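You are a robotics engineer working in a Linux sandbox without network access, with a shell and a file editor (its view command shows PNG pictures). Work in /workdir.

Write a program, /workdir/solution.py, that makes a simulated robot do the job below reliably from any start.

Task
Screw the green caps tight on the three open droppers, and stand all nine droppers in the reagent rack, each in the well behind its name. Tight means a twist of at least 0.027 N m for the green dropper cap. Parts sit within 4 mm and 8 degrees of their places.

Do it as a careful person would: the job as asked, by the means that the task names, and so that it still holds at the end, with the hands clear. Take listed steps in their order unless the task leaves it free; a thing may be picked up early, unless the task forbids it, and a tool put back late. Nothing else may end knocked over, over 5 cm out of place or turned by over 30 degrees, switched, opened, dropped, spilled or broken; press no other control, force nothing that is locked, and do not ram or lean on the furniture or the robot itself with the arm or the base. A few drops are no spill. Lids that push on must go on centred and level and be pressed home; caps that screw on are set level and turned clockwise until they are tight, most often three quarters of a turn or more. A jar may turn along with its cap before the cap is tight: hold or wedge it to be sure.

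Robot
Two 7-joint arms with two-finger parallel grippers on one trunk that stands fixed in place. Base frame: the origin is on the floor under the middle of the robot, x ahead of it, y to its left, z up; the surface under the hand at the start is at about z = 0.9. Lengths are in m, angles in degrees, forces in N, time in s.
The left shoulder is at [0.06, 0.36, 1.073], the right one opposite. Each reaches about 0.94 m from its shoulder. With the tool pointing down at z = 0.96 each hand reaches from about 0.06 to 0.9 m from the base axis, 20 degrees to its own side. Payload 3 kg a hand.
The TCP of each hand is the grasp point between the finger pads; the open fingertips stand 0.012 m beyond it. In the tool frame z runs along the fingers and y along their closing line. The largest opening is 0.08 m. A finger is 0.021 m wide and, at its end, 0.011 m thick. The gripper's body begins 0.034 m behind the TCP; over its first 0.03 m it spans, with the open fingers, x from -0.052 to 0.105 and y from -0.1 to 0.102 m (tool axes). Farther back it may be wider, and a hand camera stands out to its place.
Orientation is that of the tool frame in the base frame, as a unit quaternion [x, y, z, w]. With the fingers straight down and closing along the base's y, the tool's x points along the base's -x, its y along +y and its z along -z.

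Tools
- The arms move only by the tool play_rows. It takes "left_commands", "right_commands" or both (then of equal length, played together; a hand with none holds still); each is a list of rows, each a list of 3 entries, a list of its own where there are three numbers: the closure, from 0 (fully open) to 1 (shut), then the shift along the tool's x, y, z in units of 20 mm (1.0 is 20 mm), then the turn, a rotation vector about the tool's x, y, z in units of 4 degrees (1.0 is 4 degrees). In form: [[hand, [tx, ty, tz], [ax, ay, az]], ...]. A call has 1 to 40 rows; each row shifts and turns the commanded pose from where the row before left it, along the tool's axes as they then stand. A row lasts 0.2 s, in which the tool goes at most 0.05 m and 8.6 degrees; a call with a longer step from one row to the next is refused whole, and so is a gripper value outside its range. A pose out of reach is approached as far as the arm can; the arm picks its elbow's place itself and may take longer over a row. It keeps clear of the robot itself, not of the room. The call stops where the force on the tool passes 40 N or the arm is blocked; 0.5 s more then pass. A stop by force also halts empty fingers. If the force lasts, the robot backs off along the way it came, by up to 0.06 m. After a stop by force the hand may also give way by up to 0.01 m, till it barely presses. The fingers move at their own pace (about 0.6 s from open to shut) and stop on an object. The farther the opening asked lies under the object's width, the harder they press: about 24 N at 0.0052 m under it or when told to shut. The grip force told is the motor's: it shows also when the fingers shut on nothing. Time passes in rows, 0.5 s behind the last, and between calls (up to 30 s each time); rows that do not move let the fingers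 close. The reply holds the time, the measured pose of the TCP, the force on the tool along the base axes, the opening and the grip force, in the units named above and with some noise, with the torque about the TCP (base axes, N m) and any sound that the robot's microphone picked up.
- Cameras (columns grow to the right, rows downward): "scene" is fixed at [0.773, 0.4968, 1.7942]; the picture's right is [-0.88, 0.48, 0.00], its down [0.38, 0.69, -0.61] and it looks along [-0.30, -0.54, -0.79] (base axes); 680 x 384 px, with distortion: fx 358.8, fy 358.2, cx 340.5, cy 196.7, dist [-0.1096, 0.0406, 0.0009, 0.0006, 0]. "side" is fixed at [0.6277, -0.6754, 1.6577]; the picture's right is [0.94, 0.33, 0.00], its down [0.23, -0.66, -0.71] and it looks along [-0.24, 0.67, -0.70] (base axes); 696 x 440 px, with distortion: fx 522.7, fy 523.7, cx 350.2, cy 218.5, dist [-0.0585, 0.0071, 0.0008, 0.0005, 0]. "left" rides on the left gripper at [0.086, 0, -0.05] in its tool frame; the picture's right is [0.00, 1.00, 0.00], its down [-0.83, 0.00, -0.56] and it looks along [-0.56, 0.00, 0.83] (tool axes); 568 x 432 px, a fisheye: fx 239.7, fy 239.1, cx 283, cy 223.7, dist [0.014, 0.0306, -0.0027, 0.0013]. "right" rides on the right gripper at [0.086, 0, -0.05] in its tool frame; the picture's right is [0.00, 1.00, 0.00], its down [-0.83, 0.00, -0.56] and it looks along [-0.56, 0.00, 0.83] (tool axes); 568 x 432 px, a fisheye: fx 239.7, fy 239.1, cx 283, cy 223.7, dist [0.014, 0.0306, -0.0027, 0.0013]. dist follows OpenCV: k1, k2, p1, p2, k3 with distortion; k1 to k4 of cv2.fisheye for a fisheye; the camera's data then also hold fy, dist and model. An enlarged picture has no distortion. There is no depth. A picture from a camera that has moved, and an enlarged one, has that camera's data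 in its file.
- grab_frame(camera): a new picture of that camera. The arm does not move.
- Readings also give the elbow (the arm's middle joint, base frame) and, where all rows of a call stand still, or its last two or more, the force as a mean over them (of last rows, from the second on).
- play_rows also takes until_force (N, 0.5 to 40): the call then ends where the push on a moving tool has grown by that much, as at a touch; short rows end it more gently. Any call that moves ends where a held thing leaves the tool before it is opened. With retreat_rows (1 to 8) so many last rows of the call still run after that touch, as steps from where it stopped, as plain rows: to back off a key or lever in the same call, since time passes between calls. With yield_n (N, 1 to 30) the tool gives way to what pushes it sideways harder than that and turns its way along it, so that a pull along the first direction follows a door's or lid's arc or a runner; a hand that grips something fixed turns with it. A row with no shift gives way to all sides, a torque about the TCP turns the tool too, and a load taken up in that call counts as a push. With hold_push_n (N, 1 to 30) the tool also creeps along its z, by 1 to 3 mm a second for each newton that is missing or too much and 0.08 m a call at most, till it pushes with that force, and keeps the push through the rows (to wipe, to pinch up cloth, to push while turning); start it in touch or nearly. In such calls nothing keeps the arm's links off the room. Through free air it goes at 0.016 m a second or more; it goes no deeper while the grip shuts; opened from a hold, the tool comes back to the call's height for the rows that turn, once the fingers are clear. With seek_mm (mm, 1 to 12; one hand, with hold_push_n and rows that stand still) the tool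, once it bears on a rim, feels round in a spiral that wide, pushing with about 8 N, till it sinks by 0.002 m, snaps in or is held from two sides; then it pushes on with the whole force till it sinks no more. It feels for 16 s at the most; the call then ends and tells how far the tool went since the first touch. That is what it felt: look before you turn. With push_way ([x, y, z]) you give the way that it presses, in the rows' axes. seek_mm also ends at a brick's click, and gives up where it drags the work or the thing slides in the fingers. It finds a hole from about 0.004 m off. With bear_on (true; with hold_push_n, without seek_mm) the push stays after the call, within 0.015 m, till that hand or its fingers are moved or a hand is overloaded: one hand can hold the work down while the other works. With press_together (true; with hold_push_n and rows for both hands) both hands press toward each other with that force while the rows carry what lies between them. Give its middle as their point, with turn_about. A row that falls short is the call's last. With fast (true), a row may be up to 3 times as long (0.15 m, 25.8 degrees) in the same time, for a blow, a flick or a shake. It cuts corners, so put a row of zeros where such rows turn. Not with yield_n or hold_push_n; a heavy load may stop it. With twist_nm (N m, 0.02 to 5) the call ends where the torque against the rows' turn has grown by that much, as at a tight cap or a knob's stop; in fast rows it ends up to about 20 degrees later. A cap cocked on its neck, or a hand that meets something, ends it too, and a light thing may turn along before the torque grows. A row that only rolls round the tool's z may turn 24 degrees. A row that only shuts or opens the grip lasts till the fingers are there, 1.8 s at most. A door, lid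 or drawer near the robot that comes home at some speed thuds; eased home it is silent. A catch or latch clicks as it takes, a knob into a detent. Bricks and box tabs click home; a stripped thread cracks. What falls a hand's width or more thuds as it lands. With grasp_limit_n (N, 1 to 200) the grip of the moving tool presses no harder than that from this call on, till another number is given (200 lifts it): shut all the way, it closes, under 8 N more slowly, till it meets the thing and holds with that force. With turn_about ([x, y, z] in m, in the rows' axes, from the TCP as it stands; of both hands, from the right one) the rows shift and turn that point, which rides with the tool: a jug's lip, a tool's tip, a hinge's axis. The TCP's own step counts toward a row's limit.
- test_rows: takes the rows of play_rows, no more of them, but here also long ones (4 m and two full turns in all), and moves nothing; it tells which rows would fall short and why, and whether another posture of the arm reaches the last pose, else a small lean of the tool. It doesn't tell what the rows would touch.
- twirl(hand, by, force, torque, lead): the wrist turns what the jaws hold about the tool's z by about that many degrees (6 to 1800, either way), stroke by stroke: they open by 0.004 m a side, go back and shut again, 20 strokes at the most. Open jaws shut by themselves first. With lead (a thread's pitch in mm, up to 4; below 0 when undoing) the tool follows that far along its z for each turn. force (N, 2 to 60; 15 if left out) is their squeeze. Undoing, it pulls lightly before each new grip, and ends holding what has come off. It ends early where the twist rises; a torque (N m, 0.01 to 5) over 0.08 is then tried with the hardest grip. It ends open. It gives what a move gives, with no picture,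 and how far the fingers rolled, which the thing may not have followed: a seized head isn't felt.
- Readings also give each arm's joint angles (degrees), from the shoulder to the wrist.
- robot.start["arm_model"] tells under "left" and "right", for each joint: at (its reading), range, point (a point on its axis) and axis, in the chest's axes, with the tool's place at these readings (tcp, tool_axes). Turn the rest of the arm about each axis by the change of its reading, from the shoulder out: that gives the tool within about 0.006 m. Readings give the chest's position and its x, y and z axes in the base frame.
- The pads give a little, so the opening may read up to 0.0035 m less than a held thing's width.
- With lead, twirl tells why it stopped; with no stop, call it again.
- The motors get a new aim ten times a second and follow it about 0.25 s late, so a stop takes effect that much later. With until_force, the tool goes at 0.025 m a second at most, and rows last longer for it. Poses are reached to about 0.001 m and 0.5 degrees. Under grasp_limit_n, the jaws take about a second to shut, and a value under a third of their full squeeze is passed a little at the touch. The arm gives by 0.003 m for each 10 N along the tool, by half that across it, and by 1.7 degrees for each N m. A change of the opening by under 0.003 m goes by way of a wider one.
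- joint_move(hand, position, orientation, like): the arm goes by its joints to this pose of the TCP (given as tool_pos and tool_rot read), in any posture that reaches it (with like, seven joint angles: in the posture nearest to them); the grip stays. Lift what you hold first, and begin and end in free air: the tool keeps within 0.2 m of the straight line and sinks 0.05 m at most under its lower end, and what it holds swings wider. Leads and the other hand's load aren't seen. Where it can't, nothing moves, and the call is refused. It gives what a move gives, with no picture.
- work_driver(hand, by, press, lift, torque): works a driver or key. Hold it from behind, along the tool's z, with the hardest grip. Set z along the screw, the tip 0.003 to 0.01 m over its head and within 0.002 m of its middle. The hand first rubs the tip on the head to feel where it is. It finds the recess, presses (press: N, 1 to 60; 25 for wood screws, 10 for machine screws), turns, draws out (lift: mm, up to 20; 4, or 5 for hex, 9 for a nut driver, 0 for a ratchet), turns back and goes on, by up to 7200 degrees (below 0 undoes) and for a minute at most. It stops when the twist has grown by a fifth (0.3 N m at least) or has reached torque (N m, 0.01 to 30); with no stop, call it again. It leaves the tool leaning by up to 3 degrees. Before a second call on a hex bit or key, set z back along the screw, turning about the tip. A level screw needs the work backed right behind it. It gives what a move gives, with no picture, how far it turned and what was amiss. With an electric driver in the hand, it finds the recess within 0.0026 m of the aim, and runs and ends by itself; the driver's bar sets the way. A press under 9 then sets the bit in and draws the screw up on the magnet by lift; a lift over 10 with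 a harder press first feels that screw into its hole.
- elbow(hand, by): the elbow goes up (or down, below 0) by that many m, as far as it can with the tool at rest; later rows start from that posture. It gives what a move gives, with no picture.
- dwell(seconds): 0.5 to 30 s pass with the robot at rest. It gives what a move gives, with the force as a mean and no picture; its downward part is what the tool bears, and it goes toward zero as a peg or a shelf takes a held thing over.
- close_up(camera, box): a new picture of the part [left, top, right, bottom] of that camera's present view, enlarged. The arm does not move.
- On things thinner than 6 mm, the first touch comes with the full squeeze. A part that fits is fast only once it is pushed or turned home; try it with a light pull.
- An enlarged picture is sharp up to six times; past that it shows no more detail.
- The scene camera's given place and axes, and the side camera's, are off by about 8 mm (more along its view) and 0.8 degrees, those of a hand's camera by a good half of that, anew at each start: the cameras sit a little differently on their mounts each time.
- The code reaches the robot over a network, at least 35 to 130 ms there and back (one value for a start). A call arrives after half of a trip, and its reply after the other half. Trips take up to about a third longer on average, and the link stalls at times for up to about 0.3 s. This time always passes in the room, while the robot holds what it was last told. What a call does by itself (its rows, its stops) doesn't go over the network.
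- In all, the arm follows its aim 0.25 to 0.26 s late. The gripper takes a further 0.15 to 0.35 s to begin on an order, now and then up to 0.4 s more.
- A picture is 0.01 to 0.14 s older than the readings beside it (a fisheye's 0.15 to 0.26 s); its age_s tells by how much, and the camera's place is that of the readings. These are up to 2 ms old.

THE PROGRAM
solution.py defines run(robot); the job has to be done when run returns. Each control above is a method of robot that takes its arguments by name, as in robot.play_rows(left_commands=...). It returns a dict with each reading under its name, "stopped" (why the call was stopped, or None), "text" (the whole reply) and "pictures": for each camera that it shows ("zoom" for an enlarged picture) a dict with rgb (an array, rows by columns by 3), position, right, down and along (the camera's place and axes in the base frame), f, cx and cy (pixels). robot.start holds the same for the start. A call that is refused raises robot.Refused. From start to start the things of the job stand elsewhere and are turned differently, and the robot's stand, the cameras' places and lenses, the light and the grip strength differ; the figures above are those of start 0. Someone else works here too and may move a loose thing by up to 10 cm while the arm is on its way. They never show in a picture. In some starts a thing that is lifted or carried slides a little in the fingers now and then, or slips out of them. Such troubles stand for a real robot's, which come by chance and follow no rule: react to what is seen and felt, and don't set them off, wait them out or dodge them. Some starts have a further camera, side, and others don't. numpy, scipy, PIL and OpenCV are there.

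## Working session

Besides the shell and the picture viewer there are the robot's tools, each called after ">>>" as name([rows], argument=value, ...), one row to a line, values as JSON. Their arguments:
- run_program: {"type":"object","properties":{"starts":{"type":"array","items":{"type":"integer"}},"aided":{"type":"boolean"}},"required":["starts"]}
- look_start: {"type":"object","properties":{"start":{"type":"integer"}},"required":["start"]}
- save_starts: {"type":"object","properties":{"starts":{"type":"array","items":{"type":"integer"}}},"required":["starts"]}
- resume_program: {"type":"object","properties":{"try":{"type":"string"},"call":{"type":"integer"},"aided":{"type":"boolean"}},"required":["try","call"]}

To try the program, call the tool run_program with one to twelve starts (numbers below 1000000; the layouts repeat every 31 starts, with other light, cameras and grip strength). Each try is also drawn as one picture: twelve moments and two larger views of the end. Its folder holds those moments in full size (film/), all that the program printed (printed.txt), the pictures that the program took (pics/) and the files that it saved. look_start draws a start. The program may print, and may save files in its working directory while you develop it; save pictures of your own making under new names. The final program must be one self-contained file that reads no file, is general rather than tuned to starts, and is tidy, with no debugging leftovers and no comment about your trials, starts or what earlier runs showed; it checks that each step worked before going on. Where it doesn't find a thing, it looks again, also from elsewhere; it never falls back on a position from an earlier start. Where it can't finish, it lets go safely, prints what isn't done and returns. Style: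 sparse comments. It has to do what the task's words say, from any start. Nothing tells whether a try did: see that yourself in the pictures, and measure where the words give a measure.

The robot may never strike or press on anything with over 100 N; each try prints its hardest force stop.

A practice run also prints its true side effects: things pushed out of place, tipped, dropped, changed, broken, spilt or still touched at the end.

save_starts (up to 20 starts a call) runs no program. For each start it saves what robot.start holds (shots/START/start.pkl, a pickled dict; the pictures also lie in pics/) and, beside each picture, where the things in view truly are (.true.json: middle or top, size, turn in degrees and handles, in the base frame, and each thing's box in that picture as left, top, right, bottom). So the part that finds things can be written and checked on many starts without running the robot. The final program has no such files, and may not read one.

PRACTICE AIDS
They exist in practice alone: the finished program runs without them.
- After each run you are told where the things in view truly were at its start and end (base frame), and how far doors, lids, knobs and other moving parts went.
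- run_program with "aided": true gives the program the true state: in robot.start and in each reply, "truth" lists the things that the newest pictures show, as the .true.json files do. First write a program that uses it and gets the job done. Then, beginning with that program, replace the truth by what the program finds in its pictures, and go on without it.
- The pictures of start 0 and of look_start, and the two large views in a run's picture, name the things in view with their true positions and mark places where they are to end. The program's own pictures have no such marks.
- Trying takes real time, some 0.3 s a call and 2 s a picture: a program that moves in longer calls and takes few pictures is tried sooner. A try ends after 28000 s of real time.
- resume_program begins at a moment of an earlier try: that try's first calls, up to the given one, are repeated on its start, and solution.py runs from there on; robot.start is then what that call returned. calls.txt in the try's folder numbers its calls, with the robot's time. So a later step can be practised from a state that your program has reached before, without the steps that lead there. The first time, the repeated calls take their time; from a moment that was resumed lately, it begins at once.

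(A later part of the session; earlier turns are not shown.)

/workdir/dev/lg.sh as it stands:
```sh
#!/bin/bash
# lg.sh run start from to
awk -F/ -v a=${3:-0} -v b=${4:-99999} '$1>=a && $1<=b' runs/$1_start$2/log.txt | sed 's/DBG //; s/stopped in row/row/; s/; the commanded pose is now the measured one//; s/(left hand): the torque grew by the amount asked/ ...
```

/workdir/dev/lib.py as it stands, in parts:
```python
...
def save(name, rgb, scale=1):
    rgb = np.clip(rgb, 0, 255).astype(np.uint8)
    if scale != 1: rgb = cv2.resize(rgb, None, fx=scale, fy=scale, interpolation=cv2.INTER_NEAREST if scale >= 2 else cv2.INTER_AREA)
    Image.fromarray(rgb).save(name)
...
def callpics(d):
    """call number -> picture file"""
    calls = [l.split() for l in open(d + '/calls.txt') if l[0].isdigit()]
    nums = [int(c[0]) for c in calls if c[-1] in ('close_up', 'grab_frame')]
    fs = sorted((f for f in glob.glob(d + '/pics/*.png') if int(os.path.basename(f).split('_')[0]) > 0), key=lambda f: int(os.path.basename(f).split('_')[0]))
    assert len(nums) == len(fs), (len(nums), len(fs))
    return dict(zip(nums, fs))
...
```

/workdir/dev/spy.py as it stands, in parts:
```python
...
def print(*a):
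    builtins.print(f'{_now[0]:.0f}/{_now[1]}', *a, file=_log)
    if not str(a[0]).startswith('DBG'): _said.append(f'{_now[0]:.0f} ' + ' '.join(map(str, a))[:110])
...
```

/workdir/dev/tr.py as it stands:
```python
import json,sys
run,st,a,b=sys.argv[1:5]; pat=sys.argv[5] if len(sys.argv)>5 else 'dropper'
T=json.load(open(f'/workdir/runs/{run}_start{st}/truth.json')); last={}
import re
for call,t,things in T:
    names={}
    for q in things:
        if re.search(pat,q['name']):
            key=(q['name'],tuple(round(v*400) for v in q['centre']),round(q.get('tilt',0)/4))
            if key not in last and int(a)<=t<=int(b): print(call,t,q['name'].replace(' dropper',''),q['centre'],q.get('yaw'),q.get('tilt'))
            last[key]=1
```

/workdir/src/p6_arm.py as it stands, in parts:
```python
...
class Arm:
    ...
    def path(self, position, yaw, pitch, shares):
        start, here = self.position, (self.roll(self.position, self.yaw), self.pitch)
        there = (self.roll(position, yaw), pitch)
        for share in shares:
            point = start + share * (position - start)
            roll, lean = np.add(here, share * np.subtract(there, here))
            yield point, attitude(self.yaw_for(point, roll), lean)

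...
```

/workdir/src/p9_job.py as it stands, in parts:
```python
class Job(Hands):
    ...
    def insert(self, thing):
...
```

>>> run_program(starts=[19,20,21,23,24,25,26,28,29,30,2,4], aided=true)

```text
start 19: the program ran to its end; ended at 838 s after 474 calls; force stops 0; side effects: none; picture: runs/019_start19/film.png
truly, at the start (base frame, m): thiosulfate dropper middle [0.693, 0.3, 0.941], turned -179.0 degrees; alkalinity dye dropper middle [0.702, 0.23, 0.941], turned -70.0 degrees; acid titrant dropper middle [0.69, 0.15, 0.941], turned -85.0 degrees; dpd buffer dropper middle [0.699, -0.143, 0.94], turned -110.0 degrees; dpd dye dropper middle [0.647, -0.072, 0.94], turned -146.0 degrees; phenol red dropper middle [0.702, 0.066, 0.94], turned 149.0 degrees; calcium buffer dropper middle [0.733, 0.001, 0.94], turned -123.0 degrees; calcium dye dropper middle [0.755, -0.069, 0.94], turned -86.0 degrees; edta titrant dropper middle [0.768, -0.154, 0.94], turned -93.0 degrees; green dropper cap middle [0.866, 0.228, 0.913], turned -88.0 degrees; green dropper cap middle [0.79, 0.209, 0.913], turned -114.0 degrees; green dropper cap middle [0.83, 0.017, 0.913], turned 47.0 degrees; photometer vial middle [0.59, -0.22, 0.936], turned -90.0 degrees; photometer vial middle [0.58, -0.29, 0.936], turned -90.0 degrees; yellow dropper cap middle [0.699, -0.143, 0.971], turned -110.0 degrees; yellow dropper cap middle [0.647, -0.072, 0.971], turned -146.0 degrees
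truly, at the end (base frame, m): thiosulfate dropper middle [0.461, -0.095, 0.947], turned -51.0 degrees; alkalinity dye dropper middle [0.459, -0.152, 0.947], turned -94.0 degrees; acid titrant dropper middle [0.459, -0.209, 0.947], turned -107.0 degrees; dpd buffer dropper middle [0.459, -0.266, 0.947], turned -170.0 degrees; dpd dye dropper middle [0.461, -0.324, 0.947], turned -79.0 degrees; phenol red dropper middle [0.398, -0.123, 0.947], turned 171.0 degrees; calcium buffer dropper middle [0.399, -0.181, 0.947], turned 5.0 degrees; calcium dye dropper middle [0.397, -0.239, 0.947], turned -26.0 degrees; edta titrant dropper middle [0.397, -0.295, 0.947], turned 177.0 degrees; green dropper cap middle [0.461, -0.095, 0.979], turned 104.0 degrees; green dropper cap middle [0.459, -0.209, 0.979], turned -77.0 degrees; green dropper cap middle [0.459, -0.152, 0.979], turned -66.0 degrees; spare paper towel middle [0.39, -0.68, 0.9]; yellow dropper cap middle [0.461, -0.324, 0.978], turned -79.0 degrees; blue dropper cap middle [0.397, -0.295, 0.978], turned 177.0 degrees; sample cup middle [0.58, 0.65, 0.939], turned -90.0 degrees
truly, parts that move: power button slides from 0 (shut) to 3 (open) mm: -0 at the start, -0 to -0 on the way, -0 at the end; zero button slides from 0 (shut) to 3 (open) mm: -0 at the start, -0 to -0 on the way, -0 at the end; read button slides from 0 (shut) to 3 (open) mm: -0 at the start, -0 to -0 on the way, -0 at the end; photometer lid turns from 0 (shut) to 88 (open) degrees: 0 at the start, 0 to 0 on the way, 0 at the end
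838 The three green caps are tight, and all nine droppers stand in their wells. | real 1518 cpu 93

start 20: the program ran to its end; ended at 902 s after 515 calls; force stops 0; side effects: none; picture: runs/019_start20/film.png
truly, at the start (base frame, m): thiosulfate dropper middle [0.643, 0.309, 0.941], turned -97.0 degrees; alkalinity dye dropper middle [0.652, 0.23, 0.941], turned -70.0 degrees; acid titrant dropper middle [0.64, 0.15, 0.941], turned -85.0 degrees; dpd buffer dropper middle [0.589, 0.003, 0.94], turned -94.0 degrees; dpd dye dropper middle [0.656, -0.161, 0.94], turned 59.0 degrees; phenol red dropper middle [0.509, -0.066, 0.94], turned -152.0 degrees; calcium buffer dropper middle [0.757, 0.057, 0.94], turned -80.0 degrees; calcium dye dropper middle [0.647, 0.0, 0.94], turned -95.0 degrees; edta titrant dropper middle [0.712, -0.04, 0.94], turned -111.0 degrees; green dropper cap middle [0.804, 0.159, 0.913], turned 93.0 degrees; green dropper cap middle [0.705, 0.072, 0.913], turned -77.0 degrees; green dropper cap middle [0.766, -0.002, 0.913], turned 68.0 degrees; yellow dropper cap middle [0.656, -0.161, 0.971], turned 59.0 degrees; spa sample bottle cap middle [0.75, 0.51, 1.023], turned -84.0 degrees; photometer lid middle [0.751, -0.31, 0.991], turned to 0.0 degrees (shut 0.0, open 88.0); paper towel middle [0.595, 0.23, 0.9]
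truly, at the end (base frame, m): thiosulfate dropper middle [0.411, -0.095, 0.947], turned 166.0 degrees; alkalinity dye dropper middle [0.409, -0.152, 0.947], turned -110.0 degrees; acid titrant dropper middle [0.409, -0.21, 0.947], turned -159.0 degrees; dpd buffer dropper middle [0.41, -0.267, 0.947], turned -42.0 degrees; dpd dye dropper middle [0.409, -0.325, 0.947], turned -23.0 degrees; phenol red dropper middle [0.348, -0.125, 0.947], turned -122.0 degrees; calcium buffer dropper middle [0.348, -0.182, 0.947], turned -102.0 degrees; calcium dye dropper middle [0.347, -0.239, 0.947], turned -110.0 degrees; edta titrant dropper middle [0.349, -0.296, 0.947], turned -89.0 degrees; green dropper cap middle [0.409, -0.21, 0.979], turned 148.0 degrees; green dropper cap middle [0.411, -0.095, 0.979], turned -26.0 degrees; green dropper cap middle [0.409, -0.152, 0.979], turned 147.0 degrees; yellow dropper cap middle [0.409, -0.325, 0.978], turned -23.0 degrees; sample cup middle [0.53, 0.65, 0.939], turned -90.0 degrees; spare paper towel middle [0.34, -0.68, 0.9]; blue dropper cap middle [0.349, -0.296, 0.978], turned -89.0 degrees
truly, parts that move: photometer lid turns from 0 (shut) to 88 (open) degrees: 0 at the start, 0 to 0 on the way, 0 at the end; zero button slides from 0 (shut) to 3 (open) mm: -0 at the start, -0 to -0 on the way, -0 at the end; power button slides from 0 (shut) to 3 (open) mm: -0 at the start, -0 to -0 on the way, -0 at the end; read button slides from 0 (shut) to 3 (open) mm: -0 at the start, -0 to -0 on the way, -0 at the end
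402 Looking again: the green cap at (0.760, -0.006) is no longer there.
902 The three green caps are tight, and all nine droppers stand in their wells. | real 1651 cpu 119

start 21: the program ran to its end; ended at 778 s after 435 calls; force stops 0; side effects: none; picture: runs/019_start21/film.png
truly, at the start (base frame, m): thiosulfate dropper middle [0.638, 0.326, 0.941], turned -36.0 degrees; alkalinity dye dropper middle [0.659, 0.215, 0.941], turned 170.0 degrees; acid titrant dropper middle [0.639, 0.148, 0.941], turned -86.0 degrees; dpd buffer dropper middle [0.658, -0.017, 0.94], turned -43.0 degrees; dpd dye dropper middle [0.603, -0.218, 0.94], turned -78.0 degrees; phenol red dropper middle [0.522, -0.091, 0.94], turned -61.0 degrees; calcium buffer dropper middle [0.636, -0.07, 0.94], turned 23.0 degrees; calcium dye dropper middle [0.695, -0.111, 0.94], turned -70.0 degrees; edta titrant dropper middle [0.757, -0.145, 0.94], turned -99.0 degrees; green dropper cap middle [0.787, 0.239, 0.913], turned -107.0 degrees; green dropper cap middle [0.79, 0.196, 0.913], turned -110.0 degrees; green dropper cap middle [0.725, 0.06, 0.913], turned -65.0 degrees; yellow dropper cap middle [0.603, -0.218, 0.971], turned -78.0 degrees; photometer lid middle [0.751, -0.31, 0.991], turned to 0.0 degrees (shut 0.0, open 88.0); blue dropper cap middle [0.695, -0.111, 0.971], turned -70.0 degrees; blue dropper cap middle [0.757, -0.145, 0.971], turned -99.0 degrees
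truly, at the end (base frame, m): thiosulfate dropper middle [0.409, -0.097, 0.947], turned -91.0 degrees; alkalinity dye dropper middle [0.41, -0.152, 0.947], turned 86.0 degrees; acid titrant dropper middle [0.409, -0.21, 0.947], turned -48.0 degrees; dpd buffer dropper middle [0.409, -0.268, 0.947], turned -133.0 degrees; dpd dye dropper middle [0.41, -0.323, 0.947], turned -86.0 degrees; phenol red dropper middle [0.347, -0.125, 0.947], turned -99.0 degrees; calcium buffer dropper middle [0.348, -0.182, 0.947], turned -29.0 degrees; calcium dye dropper middle [0.348, -0.239, 0.947], turned -24.0 degrees; edta titrant dropper middle [0.348, -0.296, 0.947], turned 140.0 degrees; green dropper cap middle [0.41, -0.152, 0.979], turned 169.0 degrees; green dropper cap middle [0.409, -0.21, 0.979], turned -20.0 degrees; green dropper cap middle [0.409, -0.097, 0.979], turned 65.0 degrees; yellow dropper cap middle [0.41, -0.323, 0.978], turned -86.0 degrees; sample cup middle [0.53, 0.65, 0.939], turned -90.0 degrees; spare paper towel middle [0.34, -0.68, 0.9]; blue dropper cap middle [0.348, -0.296, 0.978], turned 140.0 degrees
truly, parts that move: photometer lid turns from 0 (shut) to 88 (open) degrees: 0 at the start, 0 to 0 on the way, 0 at the end; power button slides from 0 (shut) to 3 (open) mm: -0 at the start, -0 to -0 on the way, -0 at the end; zero button slides from 0 (shut) to 3 (open) mm: -0 at the start, -0 to -0 on the way, -0 at the end; read button slides from 0 (shut) to 3 (open) mm: -0 at the start, -0 to -0 on the way, -0 at the end
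778 The three green caps are tight, and all nine droppers stand in their wells. | real 1457 cpu 94

start 23: the program ran to its end; ended at 835 s after 504 calls; force stops 0; side effects: none; picture: runs/019_start23/film.png
truly, at the start (base frame, m): thiosulfate dropper middle [0.577, 0.245, 0.94], turned -42.0 degrees; alkalinity dye dropper middle [0.652, 0.08, 0.941], turned -70.0 degrees; acid titrant dropper middle [0.64, 0.0, 0.941], turned -85.0 degrees; dpd buffer dropper middle [0.607, -0.208, 0.94], turned -53.0 degrees; dpd dye dropper middle [0.55, -0.266, 0.94], turned -70.0 degrees; phenol red dropper middle [0.619, -0.117, 0.94], turned -102.0 degrees; calcium buffer dropper middle [0.756, -0.107, 0.94], turned -62.0 degrees; calcium dye dropper middle [0.736, -0.21, 0.94], turned -120.0 degrees; edta titrant dropper middle [0.675, -0.175, 0.94], turned -141.0 degrees; green dropper cap middle [0.815, 0.065, 0.913], turned -76.0 degrees; green dropper cap middle [0.825, 0.003, 0.913], turned -98.0 degrees; green dropper cap middle [0.737, 0.026, 0.913], turned -91.0 degrees; yellow dropper cap middle [0.55, -0.266, 0.971], turned -70.0 degrees; yellow dropper cap middle [0.607, -0.208, 0.971], turned -53.0 degrees; photometer vial middle [0.54, -0.37, 0.936], turned -90.0 degrees; photometer vial middle [0.53, -0.44, 0.936], turned -90.0 degrees
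truly, at the end (base frame, m): thiosulfate dropper middle [0.409, -0.246, 0.947], turned -95.0 degrees; alkalinity dye dropper middle [0.41, -0.303, 0.947], turned -116.0 degrees; acid titrant dropper middle [0.409, -0.36, 0.947], turned -99.0 degrees; dpd buffer dropper middle [0.411, -0.418, 0.947], turned -38.0 degrees; dpd dye dropper middle [0.409, -0.473, 0.947], turned -85.0 degrees; phenol red dropper middle [0.348, -0.275, 0.947], turned -177.0 degrees; calcium buffer dropper middle [0.349, -0.332, 0.947], turned -100.0 degrees; calcium dye dropper middle [0.348, -0.389, 0.947], turned -135.0 degrees; edta titrant dropper middle [0.347, -0.445, 0.947], turned -88.0 degrees; green dropper cap middle [0.409, -0.36, 0.979], turned -62.0 degrees; green dropper cap middle [0.41, -0.303, 0.979], turned -55.0 degrees; green dropper cap middle [0.409, -0.246, 0.979], turned 116.0 degrees; yellow dropper cap middle [0.409, -0.473, 0.978], turned -85.0 degrees; blue dropper cap middle [0.347, -0.445, 0.978], turned -88.0 degrees; yellow dropper cap middle [0.411, -0.418, 0.978], turned -38.0 degrees; blue dropper cap middle [0.348, -0.389, 0.978], turned -135.0 degrees
truly, parts that move: photometer lid turns from 0 (shut) to 88 (open) degrees: 0 at the start, 0 to 0 on the way, 0 at the end; zero button slides from 0 (shut) to 3 (open) mm: -0 at the start, -0 to -0 on the way, -0 at the end; power button slides from 0 (shut) to 3 (open) mm: -0 at the start, -0 to -0 on the way, -0 at the end
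835 The three green caps are tight, and all nine droppers stand in their wells. | real 1573 cpu 95

start 24: the program ran to its end; ended at 779 s after 446 calls; force stops 0; side effects: none; picture: runs/019_start24/film.png
truly, at the start (base frame, m): thiosulfate dropper middle [0.643, 0.202, 0.941], turned -52.0 degrees; alkalinity dye dropper middle [0.652, 0.13, 0.941], turned -70.0 degrees; acid titrant dropper middle [0.605, -0.043, 0.94], turned -56.0 degrees; dpd buffer dropper middle [0.626, -0.112, 0.94], turned -103.0 degrees; dpd dye dropper middle [0.607, -0.262, 0.94], turned 104.0 degrees; phenol red dropper middle [0.693, -0.184, 0.94], turned -72.0 degrees; calcium buffer dropper middle [0.77, -0.049, 0.94], turned -58.0 degrees; calcium dye dropper middle [0.727, -0.124, 0.94], turned -93.0 degrees; edta titrant dropper middle [0.726, -0.265, 0.94], turned -75.0 degrees; green dropper cap middle [0.736, 0.07, 0.913], turned -72.0 degrees; green dropper cap middle [0.834, 0.075, 0.913], turned -116.0 degrees; green dropper cap middle [0.82, 0.011, 0.913], turned -123.0 degrees; yellow dropper cap middle [0.607, -0.262, 0.971], turned 104.0 degrees; photometer vial middle [0.54, -0.32, 0.936], turned -90.0 degrees; blue dropper cap middle [0.726, -0.265, 0.971], turned -75.0 degrees; photometer vial middle [0.53, -0.39, 0.936], turned -90.0 degrees
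truly, at the end (base frame, m): thiosulfate dropper middle [0.409, -0.195, 0.947], turned -44.0 degrees; alkalinity dye dropper middle [0.41, -0.253, 0.947], turned -93.0 degrees; acid titrant dropper middle [0.409, -0.31, 0.947], turned -65.0 degrees; dpd buffer dropper middle [0.41, -0.366, 0.947], turned -95.0 degrees; dpd dye dropper middle [0.41, -0.423, 0.947], turned -91.0 degrees; phenol red dropper middle [0.347, -0.224, 0.947], turned -42.0 degrees; calcium buffer dropper middle [0.348, -0.282, 0.947], turned -81.0 degrees; calcium dye dropper middle [0.348, -0.339, 0.947], turned -70.0 degrees; edta titrant dropper middle [0.347, -0.395, 0.947], turned -68.0 degrees; green dropper cap middle [0.409, -0.31, 0.979], turned 57.0 degrees; green dropper cap middle [0.409, -0.195, 0.979], turned 152.0 degrees; green dropper cap middle [0.41, -0.253, 0.979], turned -118.0 degrees; yellow dropper cap middle [0.41, -0.423, 0.978], turned -91.0 degrees; blue dropper cap middle [0.347, -0.395, 0.978], turned -68.0 degrees; yellow dropper cap middle [0.41, -0.366, 0.978], turned -95.0 degrees; blue dropper cap middle [0.348, -0.339, 0.978], turned -70.0 degrees
truly, parts that move: photometer lid turns from 0 (shut) to 88 (open) degrees: 0 at the start, 0 to 0 on the way, 0 at the end; zero button slides from 0 (shut) to 3 (open) mm: -0 at the start, -0 to -0 on the way, -0 at the end; power button slides from 0 (shut) to 3 (open) mm: -0 at the start, -0 to -0 on the way, -0 at the end
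778 The three green caps are tight, and all nine droppers stand in their wells. | real 1485 cpu 99

start 25: the program ran to its end; ended at 972 s after 567 calls; force stops 0; side effects: none; picture: runs/019_start25/film.png
truly, at the start (base frame, m): thiosulfate dropper middle [0.64, 0.26, 0.941], turned -102.0 degrees; alkalinity dye dropper middle [0.649, 0.16, 0.941], turned 39.0 degrees; acid titrant dropper middle [0.637, 0.097, 0.941], turned -87.0 degrees; dpd buffer dropper middle [0.703, -0.134, 0.94], turned 165.0 degrees; dpd dye dropper middle [0.52, -0.202, 0.94], turned -58.0 degrees; phenol red dropper middle [0.598, -0.001, 0.94], turned -106.0 degrees; calcium buffer dropper middle [0.693, 0.017, 0.94], turned -141.0 degrees; calcium dye dropper middle [0.615, -0.138, 0.94], turned -85.0 degrees; edta titrant dropper middle [0.746, -0.25, 0.94], turned -111.0 degrees; green dropper cap middle [0.801, 0.186, 0.913], turned -78.0 degrees; green dropper cap middle [0.793, 0.018, 0.913], turned -33.0 degrees; green dropper cap middle [0.763, 0.111, 0.913], turned -111.0 degrees; yellow dropper cap middle [0.52, -0.202, 0.971], turned -58.0 degrees; blue dropper cap middle [0.746, -0.25, 0.971], turned -111.0 degrees; photometer lid middle [0.751, -0.36, 0.991], turned to 0.0 degrees (shut 0.0, open 88.0); blue dropper cap middle [0.615, -0.138, 0.971], turned -85.0 degrees
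truly, at the end (base frame, m): thiosulfate dropper middle [0.41, -0.146, 0.947], turned -48.0 degrees; alkalinity dye dropper middle [0.409, -0.203, 0.947], turned -88.0 degrees; acid titrant dropper middle [0.409, -0.26, 0.947], turned -66.0 degrees; dpd buffer dropper middle [0.409, -0.316, 0.947], turned 67.0 degrees; dpd dye dropper middle [0.409, -0.374, 0.947], turned -79.0 degrees; phenol red dropper middle [0.347, -0.175, 0.947], turned -143.0 degrees; calcium buffer dropper middle [0.349, -0.232, 0.947], turned -28.0 degrees; calcium dye dropper middle [0.348, -0.288, 0.947], turned -84.0 degrees; edta titrant dropper middle [0.348, -0.345, 0.947], turned -134.0 degrees; green dropper cap middle [0.409, -0.26, 0.979], turned -17.0 degrees; green dropper cap middle [0.41, -0.146, 0.979], turned 109.0 degrees; green dropper cap middle [0.409, -0.203, 0.979], turned -36.0 degrees; yellow dropper cap middle [0.409, -0.374, 0.978], turned -79.0 degrees; blue dropper cap middle [0.348, -0.345, 0.978], turned -134.0 degrees; sample cup middle [0.53, 0.6, 0.939], turned -90.0 degrees; yellow dropper cap middle [0.409, -0.316, 0.978], turned 67.0 degrees
truly, parts that move: photometer lid turns from 0 (shut) to 88 (open) degrees: 0 at the start, 0 to 0 on the way, 0 at the end; zero button slides from 0 (shut) to 3 (open) mm: -0 at the start, -0 to -0 on the way, -0 at the end; power button slides from 0 (shut) to 3 (open) mm: -0 at the start, -0 to -0 on the way, -0 at the end; read button slides from 0 (shut) to 3 (open) mm: -0 at the start, -0 to -0 on the way, -0 at the end
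79 Looking again: a move was stopped: stopped in row 1 (right hand): the held thing left the tool; the commanded 
236 Looking again: the green cap at (0.757, 0.104) is no longer there.
972 The three green caps are tight, and all nine droppers stand in their wells. | real 1803 cpu 159

start 26: the program ran to its end; ended at 2371 s after 1520 calls; force stops 0; side effects: none; picture: runs/019_start26/film.png
truly, at the start (base frame, m): thiosulfate dropper middle [0.651, 0.25, 0.941], turned -45.0 degrees; alkalinity dye dropper middle [0.662, 0.195, 0.941], turned 174.0 degrees; acid titrant dropper middle [0.64, 0.1, 0.941], turned -85.0 degrees; dpd buffer dropper middle [0.517, -0.158, 0.94], turned 23.0 degrees; dpd dye dropper middle [0.611, -0.16, 0.94], turned -117.0 degrees; phenol red dropper middle [0.66, -0.015, 0.94], turned -85.0 degrees; calcium buffer dropper middle [0.768, -0.022, 0.94], turned -119.0 degrees; calcium dye dropper middle [0.792, -0.24, 0.94], turned 100.0 degrees; edta titrant dropper middle [0.773, -0.134, 0.94], turned -105.0 degrees; green dropper cap middle [0.627, 0.353, 0.913], turned -56.0 degrees; green dropper cap middle [0.818, 0.08, 0.913], turned -20.0 degrees; green dropper cap middle [0.848, 0.022, 0.913], turned -117.0 degrees; yellow dropper cap middle [0.611, -0.16, 0.971], turned -117.0 degrees; yellow dropper cap middle [0.517, -0.158, 0.971], turned 23.0 degrees; photometer vial middle [0.54, -0.27, 0.936], turned -90.0 degrees; photometer lid middle [0.751, -0.36, 0.991], turned to 0.0 degrees (shut 0.0, open 88.0)
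truly, at the end (base frame, m): thiosulfate dropper middle [0.397, 0.2, 0.94], turned -134.0 degrees; alkalinity dye dropper middle [0.38, 0.101, 0.94], turned -171.0 degrees; acid titrant dropper middle [0.41, -0.259, 0.947], turned -86.0 degrees; dpd buffer dropper middle [0.41, -0.317, 0.947], turned -134.0 degrees; dpd dye dropper middle [0.41, -0.374, 0.947], turned 145.0 degrees; phenol red dropper middle [0.348, -0.175, 0.947], turned -145.0 degrees; calcium buffer dropper middle [0.347, -0.231, 0.947], turned -141.0 degrees; calcium dye dropper middle [0.348, -0.288, 0.947], turned -20.0 degrees; edta titrant dropper middle [0.347, -0.345, 0.947], turned -90.0 degrees; green dropper cap middle [0.41, -0.259, 0.979], turned 126.0 degrees; green dropper cap middle [0.397, 0.2, 0.972], turned 1.0 degrees; green dropper cap middle [0.848, 0.022, 0.913], turned -117.0 degrees; yellow dropper cap middle [0.41, -0.374, 0.978], turned 145.0 degrees; blue dropper cap middle [0.347, -0.345, 0.978], turned -90.0 degrees; sample cup middle [0.53, 0.6, 0.939], turned -90.0 degrees; yellow dropper cap middle [0.41, -0.317, 0.978], turned -134.0 degrees
truly, parts that move: photometer lid turns from 0 (shut) to 88 (open) degrees: 0 at the start, 0 to 0 on the way, 0 at the end; zero button slides from 0 (shut) to 3 (open) mm: -0 at the start, -0 to -0 on the way, -0 at the end; power button slides from 0 (shut) to 3 (open) mm: -0 at the start, -0 to -0 on the way, -0 at the end; read button slides from 0 (shut) to 3 (open) mm: -0 at the start, -0 to -0 on the way, -0 at the end
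2310 Looking again: the right hand does not reach its place.
2367 Looking again: the right hand does not reach its place.
2371 Not done: 2 of the three green caps not screwed tight.
2371 Not in the rack: THIOSULFATE, ALKALINITY DYE | real 4143 cpu 580

start 28: the program ran to its end; ended at 865 s after 500 calls; force stops 0; side effects: none; picture: runs/019_start28/film.png
truly, at the start (base frame, m): thiosulfate dropper middle [0.599, 0.24, 0.94], turned -177.0 degrees; alkalinity dye dropper middle [0.653, 0.078, 0.941], turned -74.0 degrees; acid titrant dropper middle [0.64, 0.0, 0.941], turned -85.0 degrees; dpd buffer dropper middle [0.607, -0.186, 0.94], turned -103.0 degrees; dpd dye dropper middle [0.543, -0.24, 0.94], turned 161.0 degrees; phenol red dropper middle [0.639, -0.11, 0.94], turned -82.0 degrees; calcium buffer dropper middle [0.693, -0.237, 0.94], turned 53.0 degrees; calcium dye dropper middle [0.641, -0.243, 0.94], turned -64.0 degrees; edta titrant dropper middle [0.684, -0.323, 0.94], turned -104.0 degrees; green dropper cap middle [0.739, 0.174, 0.913], turned -86.0 degrees; green dropper cap middle [0.732, -0.013, 0.913], turned -59.0 degrees; green dropper cap middle [0.75, -0.149, 0.913], turned -66.0 degrees; yellow dropper cap middle [0.543, -0.24, 0.971], turned 161.0 degrees; blue dropper cap middle [0.641, -0.243, 0.971], turned -64.0 degrees; yellow dropper cap middle [0.607, -0.186, 0.971], turned -103.0 degrees; blue dropper cap middle [0.684, -0.323, 0.971], turned -104.0 degrees
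truly, at the end (base frame, m): thiosulfate dropper middle [0.409, -0.245, 0.947], turned 84.0 degrees; alkalinity dye dropper middle [0.41, -0.303, 0.947], turned 156.0 degrees; acid titrant dropper middle [0.409, -0.36, 0.947], turned -99.0 degrees; dpd buffer dropper middle [0.411, -0.417, 0.947], turned 153.0 degrees; dpd dye dropper middle [0.409, -0.473, 0.947], turned 116.0 degrees; phenol red dropper middle [0.347, -0.275, 0.947], turned -68.0 degrees; calcium buffer dropper middle [0.348, -0.331, 0.947], turned 23.0 degrees; calcium dye dropper middle [0.347, -0.388, 0.947], turned -87.0 degrees; edta titrant dropper middle [0.347, -0.445, 0.947], turned 9.0 degrees; green dropper cap middle [0.409, -0.36, 0.979], turned -104.0 degrees; green dropper cap middle [0.409, -0.245, 0.979], turned 107.0 degrees; green dropper cap middle [0.41, -0.303, 0.979], turned 76.0 degrees; yellow dropper cap middle [0.409, -0.473, 0.978], turned 116.0 degrees; blue dropper cap middle [0.347, -0.445, 0.978], turned 9.0 degrees; yellow dropper cap middle [0.411, -0.417, 0.978], turned 153.0 degrees; blue dropper cap middle [0.347, -0.388, 0.978], turned -87.0 degrees
truly, parts that move: photometer lid turns from 0 (shut) to 88 (open) degrees: 0 at the start, 0 to 0 on the way, 0 at the end; zero button slides from 0 (shut) to 3 (open) mm: -0 at the start, -0 to -0 on the way, -0 at the end; power button slides from 0 (shut) to 3 (open) mm: -0 at the start, -0 to -0 on the way, -0 at the end
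865 The three green caps are tight, and all nine droppers stand in their wells. | real 1534 cpu 98

start 29: the program ran to its end; ended at 809 s after 464 calls; force stops 0; side effects: none; picture: runs/019_start29/film.png
truly, at the start (base frame, m): thiosulfate dropper middle [0.566, 0.292, 0.94], turned -84.0 degrees; alkalinity dye dropper middle [0.652, 0.13, 0.941], turned -70.0 degrees; acid titrant dropper middle [0.703, -0.041, 0.94], turned -84.0 degrees; dpd buffer dropper middle [0.542, -0.255, 0.94], turned -96.0 degrees; dpd dye dropper middle [0.613, -0.271, 0.94], turned -24.0 degrees; phenol red dropper middle [0.642, -0.038, 0.94], turned -78.0 degrees; calcium buffer dropper middle [0.681, -0.107, 0.94], turned -57.0 degrees; calcium dye dropper middle [0.799, -0.262, 0.94], turned -96.0 degrees; edta titrant dropper middle [0.715, -0.321, 0.94], turned -79.0 degrees; green dropper cap middle [0.717, 0.263, 0.913], turned -107.0 degrees; green dropper cap middle [0.74, 0.164, 0.913], turned -111.0 degrees; green dropper cap middle [0.75, -0.019, 0.913], turned -107.0 degrees; yellow dropper cap middle [0.613, -0.271, 0.971], turned -24.0 degrees; blue dropper cap middle [0.715, -0.321, 0.971], turned -79.0 degrees; yellow dropper cap middle [0.542, -0.255, 0.971], turned -96.0 degrees; blue dropper cap middle [0.799, -0.262, 0.971], turned -96.0 degrees
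truly, at the end (base frame, m): thiosulfate dropper middle [0.409, -0.195, 0.947], turned -53.0 degrees; alkalinity dye dropper middle [0.409, -0.254, 0.947], turned -137.0 degrees; acid titrant dropper middle [0.41, -0.31, 0.947], turned -76.0 degrees; dpd buffer dropper middle [0.409, -0.367, 0.947], turned -36.0 degrees; dpd dye dropper middle [0.41, -0.423, 0.947], turned -31.0 degrees; phenol red dropper middle [0.347, -0.225, 0.947], turned -160.0 degrees; calcium buffer dropper middle [0.349, -0.282, 0.947], turned -42.0 degrees; calcium dye dropper middle [0.349, -0.339, 0.947], turned -156.0 degrees; edta titrant dropper middle [0.347, -0.395, 0.947], turned -139.0 degrees; green dropper cap middle [0.409, -0.195, 0.979], turned 74.0 degrees; green dropper cap middle [0.409, -0.254, 0.979], turned -92.0 degrees; green dropper cap middle [0.41, -0.31, 0.979], turned -31.0 degrees; yellow dropper cap middle [0.41, -0.423, 0.978], turned -31.0 degrees; blue dropper cap middle [0.347, -0.395, 0.978], turned -139.0 degrees; yellow dropper cap middle [0.409, -0.367, 0.978], turned -36.0 degrees; blue dropper cap middle [0.349, -0.339, 0.978], turned -156.0 degrees
truly, parts that move: zero button slides from 0 (shut) to 3 (open) mm: -0 at the start, -0 to -0 on the way, -0 at the end; photometer lid turns from 0 (shut) to 88 (open) degrees: 0 at the start, 0 to 0 on the way, 0 at the end; power button slides from 0 (shut) to 3 (open) mm: -0 at the start, -0 to -0 on the way, -0 at the end
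809 The three green caps are tight, and all nine droppers stand in their wells. | real 1484 cpu 93

start 30: the program ran to its end; ended at 846 s after 489 calls; force stops 0; side effects: none; picture: runs/019_start30/film.png
truly, at the start (base frame, m): thiosulfate dropper middle [0.625, 0.214, 0.941], turned 79.0 degrees; alkalinity dye dropper middle [0.655, 0.13, 0.941], turned -64.0 degrees; acid titrant dropper middle [0.64, 0.05, 0.941], turned -85.0 degrees; dpd buffer dropper middle [0.689, -0.267, 0.94], turned -58.0 degrees; dpd dye dropper middle [0.622, -0.133, 0.94], turned -27.0 degrees; phenol red dropper middle [0.697, -0.098, 0.94], turned -67.0 degrees; calcium buffer dropper middle [0.769, -0.058, 0.94], turned -54.0 degrees; calcium dye dropper middle [0.626, -0.052, 0.94], turned -65.0 degrees; edta titrant dropper middle [0.812, -0.319, 0.94], turned -60.0 degrees; green dropper cap middle [0.732, 0.126, 0.913], turned 62.0 degrees; green dropper cap middle [0.704, -0.038, 0.913], turned -96.0 degrees; green dropper cap middle [0.807, 0.01, 0.913], turned -74.0 degrees; photometer vial middle [0.54, -0.32, 0.936], turned -90.0 degrees; yellow dropper cap middle [0.622, -0.133, 0.971], turned -27.0 degrees; photometer vial middle [0.53, -0.39, 0.936], turned -90.0 degrees; chlorine comparator middle [0.528, -0.096, 0.947], turned -96.0 degrees
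truly, at the end (base frame, m): thiosulfate dropper middle [0.409, -0.195, 0.947], turned 24.0 degrees; alkalinity dye dropper middle [0.411, -0.253, 0.947], turned -50.0 degrees; acid titrant dropper middle [0.41, -0.31, 0.947], turned -86.0 degrees; dpd buffer dropper middle [0.409, -0.367, 0.947], turned -111.0 degrees; dpd dye dropper middle [0.41, -0.423, 0.947], turned -88.0 degrees; phenol red dropper middle [0.348, -0.225, 0.947], turned -104.0 degrees; calcium buffer dropper middle [0.348, -0.282, 0.947], turned -39.0 degrees; calcium dye dropper middle [0.347, -0.338, 0.947], turned -102.0 degrees; edta titrant dropper middle [0.347, -0.395, 0.947], turned -165.0 degrees; green dropper cap middle [0.409, -0.195, 0.979], turned -117.0 degrees; green dropper cap middle [0.411, -0.253, 0.979], turned -43.0 degrees; green dropper cap middle [0.41, -0.31, 0.979], turned 67.0 degrees; yellow dropper cap middle [0.41, -0.423, 0.978], turned -88.0 degrees; blue dropper cap middle [0.347, -0.395, 0.978], turned -165.0 degrees; yellow dropper cap middle [0.409, -0.367, 0.978], turned -111.0 degrees; blue dropper cap middle [0.347, -0.338, 0.978], turned -102.0 degrees
truly, parts that move: zero button slides from 0 (shut) to 3 (open) mm: -0 at the start, -0 to -0 on the way, -0 at the end; photometer lid turns from 0 (shut) to 88 (open) degrees: 0 at the start, 0 to 0 on the way, 0 at the end; power button slides from 0 (shut) to 3 (open) mm: -0 at the start, -0 to -0 on the way, -0 at the end
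846 The three green caps are tight, and all nine droppers stand in their wells. | real 1552 cpu 99

start 2: the program ran to its end; ended at 923 s after 545 calls; force stops 0; side effects: none; picture: runs/019_start2/film.png
truly, at the start (base frame, m): thiosulfate dropper middle [0.758, 0.178, 0.94], turned -70.0 degrees; alkalinity dye dropper middle [0.652, 0.18, 0.941], turned -70.0 degrees; acid titrant dropper middle [0.637, 0.098, 0.941], turned -88.0 degrees; dpd buffer dropper middle [0.653, -0.207, 0.94], turned 157.0 degrees; dpd dye dropper middle [0.602, -0.27, 0.94], turned -47.0 degrees; phenol red dropper middle [0.571, -0.12, 0.94], turned -47.0 degrees; calcium buffer dropper middle [0.772, 0.0, 0.94], turned -64.0 degrees; calcium dye dropper middle [0.701, -0.062, 0.94], turned -86.0 degrees; edta titrant dropper middle [0.712, -0.207, 0.94], turned -120.0 degrees; green dropper cap middle [0.641, 0.354, 0.913], turned 173.0 degrees; green dropper cap middle [0.816, 0.127, 0.913], turned -71.0 degrees; green dropper cap middle [0.761, 0.057, 0.913], turned -101.0 degrees; paper towel middle [0.595, 0.18, 0.9]; yellow dropper cap middle [0.602, -0.27, 0.971], turned -47.0 degrees; red dropper cap middle [0.571, -0.12, 0.971], turned -47.0 degrees; yellow dropper cap middle [0.653, -0.207, 0.971], turned 157.0 degrees
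truly, at the end (base frame, m): thiosulfate dropper middle [0.41, -0.147, 0.947], turned -101.0 degrees; alkalinity dye dropper middle [0.409, -0.202, 0.947], turned -47.0 degrees; acid titrant dropper middle [0.411, -0.26, 0.947], turned -128.0 degrees; dpd buffer dropper middle [0.409, -0.317, 0.947], turned -173.0 degrees; dpd dye dropper middle [0.41, -0.374, 0.947], turned -54.0 degrees; phenol red dropper middle [0.347, -0.175, 0.947], turned -115.0 degrees; calcium buffer dropper middle [0.348, -0.23, 0.947], turned -124.0 degrees; calcium dye dropper middle [0.347, -0.288, 0.947], turned -94.0 degrees; edta titrant dropper middle [0.348, -0.344, 0.947], turned -23.0 degrees; green dropper cap middle [0.411, -0.26, 0.979], turned -129.0 degrees; green dropper cap middle [0.409, -0.202, 0.979], turned -164.0 degrees; green dropper cap middle [0.41, -0.147, 0.979], turned -83.0 degrees; yellow dropper cap middle [0.41, -0.374, 0.978], turned -54.0 degrees; blue dropper cap middle [0.348, -0.344, 0.978], turned -23.0 degrees; sample cup middle [0.53, 0.6, 0.939], turned -90.0 degrees; yellow dropper cap middle [0.409, -0.317, 0.978], turned -173.0 degrees
truly, parts that move: zero button slides from 0 (shut) to 3 (open) mm: -0 at the start, -0 to -0 on the way, -0 at the end; power button slides from 0 (shut) to 3 (open) mm: -0 at the start, -0 to -0 on the way, -0 at the end; photometer lid turns from 0 (shut) to 88 (open) degrees: 0 at the start, 0 to 0 on the way, 0 at the end; read button slides from 0 (shut) to 3 (open) mm: -0 at the start, -0 to -0 on the way, -0 at the end
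680 Looking again: the right hand was stopped on its way down.
693 the right hand was stopped on its way down
922 The three green caps are tight, and all nine droppers stand in their wells. | real 1707 cpu 109

start 4: the program ran to its end; ended at 800 s after 477 calls; force stops 0; side effects: none; picture: runs/019_start4/film.png
truly, at the start (base frame, m): thiosulfate dropper middle [0.64, 0.26, 0.941], turned -102.0 degrees; alkalinity dye dropper middle [0.652, 0.18, 0.941], turned -70.0 degrees; acid titrant dropper middle [0.737, 0.023, 0.94], turned -114.0 degrees; dpd buffer dropper middle [0.523, -0.149, 0.94], turned -47.0 degrees; dpd dye dropper middle [0.591, -0.155, 0.94], turned -92.0 degrees; phenol red dropper middle [0.603, -0.042, 0.94], turned -173.0 degrees; calcium buffer dropper middle [0.664, -0.049, 0.94], turned -95.0 degrees; calcium dye dropper middle [0.762, -0.072, 0.94], turned -75.0 degrees; edta titrant dropper middle [0.69, -0.251, 0.94], turned 96.0 degrees; green dropper cap middle [0.789, 0.178, 0.913], turned -73.0 degrees; green dropper cap middle [0.727, 0.128, 0.913], turned -100.0 degrees; green dropper cap middle [0.82, 0.027, 0.913], turned -64.0 degrees; blue dropper cap middle [0.69, -0.251, 0.971], turned 96.0 degrees; yellow dropper cap middle [0.591, -0.155, 0.971], turned -92.0 degrees; yellow dropper cap middle [0.523, -0.149, 0.971], turned -47.0 degrees; photometer vial middle [0.54, -0.27, 0.936], turned -90.0 degrees
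truly, at the end (base frame, m): thiosulfate dropper middle [0.409, -0.145, 0.947], turned -153.0 degrees; alkalinity dye dropper middle [0.41, -0.203, 0.947], turned -50.0 degrees; acid titrant dropper middle [0.41, -0.261, 0.947], turned -92.0 degrees; dpd buffer dropper middle [0.409, -0.317, 0.947], turned -47.0 degrees; dpd dye dropper middle [0.411, -0.373, 0.947], turned 162.0 degrees; phenol red dropper middle [0.347, -0.175, 0.947], turned 142.0 degrees; calcium buffer dropper middle [0.347, -0.231, 0.947], turned -21.0 degrees; calcium dye dropper middle [0.349, -0.289, 0.947], turned -142.0 degrees; edta titrant dropper middle [0.348, -0.345, 0.947], turned -39.0 degrees; green dropper cap middle [0.41, -0.203, 0.979], turned 29.0 degrees; green dropper cap middle [0.409, -0.145, 0.979], turned 15.0 degrees; green dropper cap middle [0.41, -0.261, 0.979], turned 54.0 degrees; yellow dropper cap middle [0.411, -0.373, 0.978], turned 162.0 degrees; blue dropper cap middle [0.348, -0.345, 0.978], turned -39.0 degrees; sample cup middle [0.53, 0.6, 0.939], turned -90.0 degrees; yellow dropper cap middle [0.409, -0.317, 0.978], turned -47.0 degrees
truly, parts that move: zero button slides from 0 (shut) to 3 (open) mm: -0 at the start, -0 to -0 on the way, -0 at the end; photometer lid turns from 0 (shut) to 88 (open) degrees: 0 at the start, 0 to 0 on the way, 0 at the end; power button slides from 0 (shut) to 3 (open) mm: -0 at the start, -0 to -0 on the way, -0 at the end; read button slides from 0 (shut) to 3 (open) mm: -0 at the start, -0 to -0 on the way, -0 at the end
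800 The three green caps are tight, and all nine droppers stand in their wells. | real 1480 cpu 95
```

```bash
cd /workdir; grep -v "DBG" runs/019_start26/log.txt | cut -c1-150 | head -30; bash dev/lg.sh 019 2 665 700 140
```

```text
347/190 Looking again: no hand gets at the green cap at (0.849, 0.022).
387/222 Looking again: no hand gets at the green cap at (0.850, 0.022).
432/250 Looking again: no hand gets at the green cap at (0.849, 0.022).
480/278 Looking again: no hand gets at the green cap at (0.849, 0.022).
532/306 Looking again: no hand gets at the green cap at (0.849, 0.022).
578/334 Looking again: no hand gets at the green cap at (0.850, 0.022).
624/362 Looking again: no hand gets at the green cap at (0.850, 0.022).
668/390 Looking again: no hand gets at the green cap at (0.849, 0.022).
764/444 Looking again: the right hand does not reach its place.
824/484 Looking again: the right hand does not reach its place.
977/580 Looking again: the right hand does not reach its place.
1035/620 Looking again: the right hand does not reach its place.
1130/683 Looking again: the right hand does not reach its place.
1189/724 Looking again: the right hand does not reach its place.
1286/790 Looking again: the right hand does not reach its place.
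1345/831 Looking again: the right hand does not reach its place.
1442/894 Looking again: the right hand does not reach its place.
1502/935 Looking again: the right hand does not reach its place.
1648/1030 Looking again: the right hand does not reach its place.
1708/1071 Looking again: the right hand does not reach its place.
1805/1133 Looking again: the thiosulfate capped dropper at (0.398, 0.201) is no longer there.
1864/1174 Looking again: the right hand does not reach its place.
1960/1237 Looking again: the right hand does not reach its place.
2021/1278 Looking again: the right hand does not reach its place.
2078/1318 Looking again: the right hand does not reach its place.
2137/1358 Looking again: the right hand does not reach its place.
2196/1398 Looking again: the right hand does not reach its place.
2252/1438 Looking again: the right hand does not reach its place.
2310/1478 Looking again: the right hand does not reach its place.
2367/1518 Looking again: the right hand does not reach its place.
667/374   width 0.0201 [ 0.5 -0.6  0.1]
677/379 held calcium dye capped (0.348, -0.288) slide 8.2 0.38 0.0201
677/379   tilt 12.5 0.45
677/380 register 0.62 [ 0.2 -0.   0. ] -360
680/382 Looking again: the right hand was stopped on its way down.
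690/387 held calcium dye capped (0.461, 0.139) slide -10.7 0.35 0.0201
690/387   tilt 15.4 0.44
693/389 the right hand was stopped on its way down
695/391 survey begins 1
```

```bash
cd /workdir; bash dev/lg.sh 019 26 700 830 150 | grep -v "racked\|read \|side" | head -20; bash dev/lg.sh 019 2 693 790 220 | grep -v "racked\|read \|side" | head -8; python3 - <<'E'
import sys; sys.path.insert(0,'/workdir/dev')
from lib import *
P=callpics('runs/019_start2')
ims=[cv2.resize(np.array(Image.open(P[c]).convert('RGB')),(360,360)) for c in (371,379,387) if c in P]
print([c for c in P if 365<c<392])
save('tmp/a.png',np.hstack(ims))
E
python3 dev/tr.py 019 2 660 700 "calcium dye" | head
```

```text
714/418 survey [] ['g.capped (0.462, 0.139) 0.56 T', 'g.capped (0.398, 0.201) 0.54 T', 'yellow capped (0.517, -0.158) 0.58', 'yellow capped (0.611, -0
731/428 rack [0 1 2 3 4 5 6 7 8] [0.73 0.8  0.86 0.9  0.92 0.8  0.79 0.77 0.85] [0.38 0.68 0.67 0.73 0.66 0.59 0.67 0.68 0.67]
746/432 inspect g.capped (0.398, 0.200) [ 0.2 -0.4  0. ] 0.58 1.0
746/432 grasp thiosulfate capped (0.398, 0.200) right 90.0 0.0 0.012 [0. 0. 1.]
760/438 inspect thiosulfate capped (0.397, 0.201) [-0.7  0.4  0. ] 0.63 1.0
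764/444 settle 0.001 [0.0026 0.0399 0.    ] 1.98
764/444 Looking again: the right hand does not reach its place.
765/445 survey begins 9
798/474 survey [] ['g.capped (0.462, 0.139) 0.56 T', 'thiosulfate capped (0.398, 0.201) 0.52 T', 'yellow capped (0.611, -0.160) 0.56', 'yellow capped 
798/474 grasp thiosulfate capped (0.398, 0.201) right 90.0 0.0 0.012 [0. 0. 1.]
820/478 inspect thiosulfate capped (0.398, 0.201) [-0.5  0.1  0. ] 0.62 1.0
824/484 settle 0.001 [0.0078 0.0561 0.    ] 2.28
824/484 Looking again: the right hand does not reach its place.
825/485 survey begins 10
693/389 the right hand was stopped on its way down
695/391 survey begins 1
730/421 survey ['THIOSULFATE', 'ALKALINITY DYE', 'ACID TITRANT', 'PHENOL RED', 'DPD DYE', 'DPD BUFFER'] ['blue capped (0.466, 0.144) 0.63', 'blue capped (0.712, -0.206) 0.63', 'blue capped (0.771, 0.000) 0.62']
745/423 inspect blue capped (0.466, 0.145) [0.2 0.5 0. ] 0.79 1.0
745/423 grasp calcium dye capped (0.466, 0.145) right 52.5 0.0 0.012 [0. 0. 1.]
748/426 inspect calcium dye capped (0.466, 0.145) [-0.2  0.1  0. ] 0.77 1.0
754/430   width 0.0205 [-0.2 -1.1  0.4]
764/435 held calcium dye capped (0.347, -0.287) slide -0.7 0.62 0.0205
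[367, 370, 379, 380, 387]
375 669.1 calcium dye [0.702, -0.063, 0.942] -79.0 1
376 671.4 calcium dye [0.701, -0.061, 1.034] -79.0 0
377 675.0 calcium dye [0.347, -0.29, 1.033] -78.0 1
378 676.8 calcium dye [0.347, -0.288, 0.973] -78.0 1
381 679.0 calcium dye [0.358, -0.287, 0.974] -79.0 12
382 680.1 calcium dye [0.357, -0.288, 0.971] -79.0 12
384 684.3 calcium dye [0.356, -0.288, 1.029] -79.0 12
385 688.1 calcium dye [0.468, 0.144, 1.026] -41.0 7
386 690.0 calcium dye [0.466, 0.142, 0.941] -41.0 6
388 692.0 calcium dye [0.463, 0.141, 0.942] -41.0 9
```

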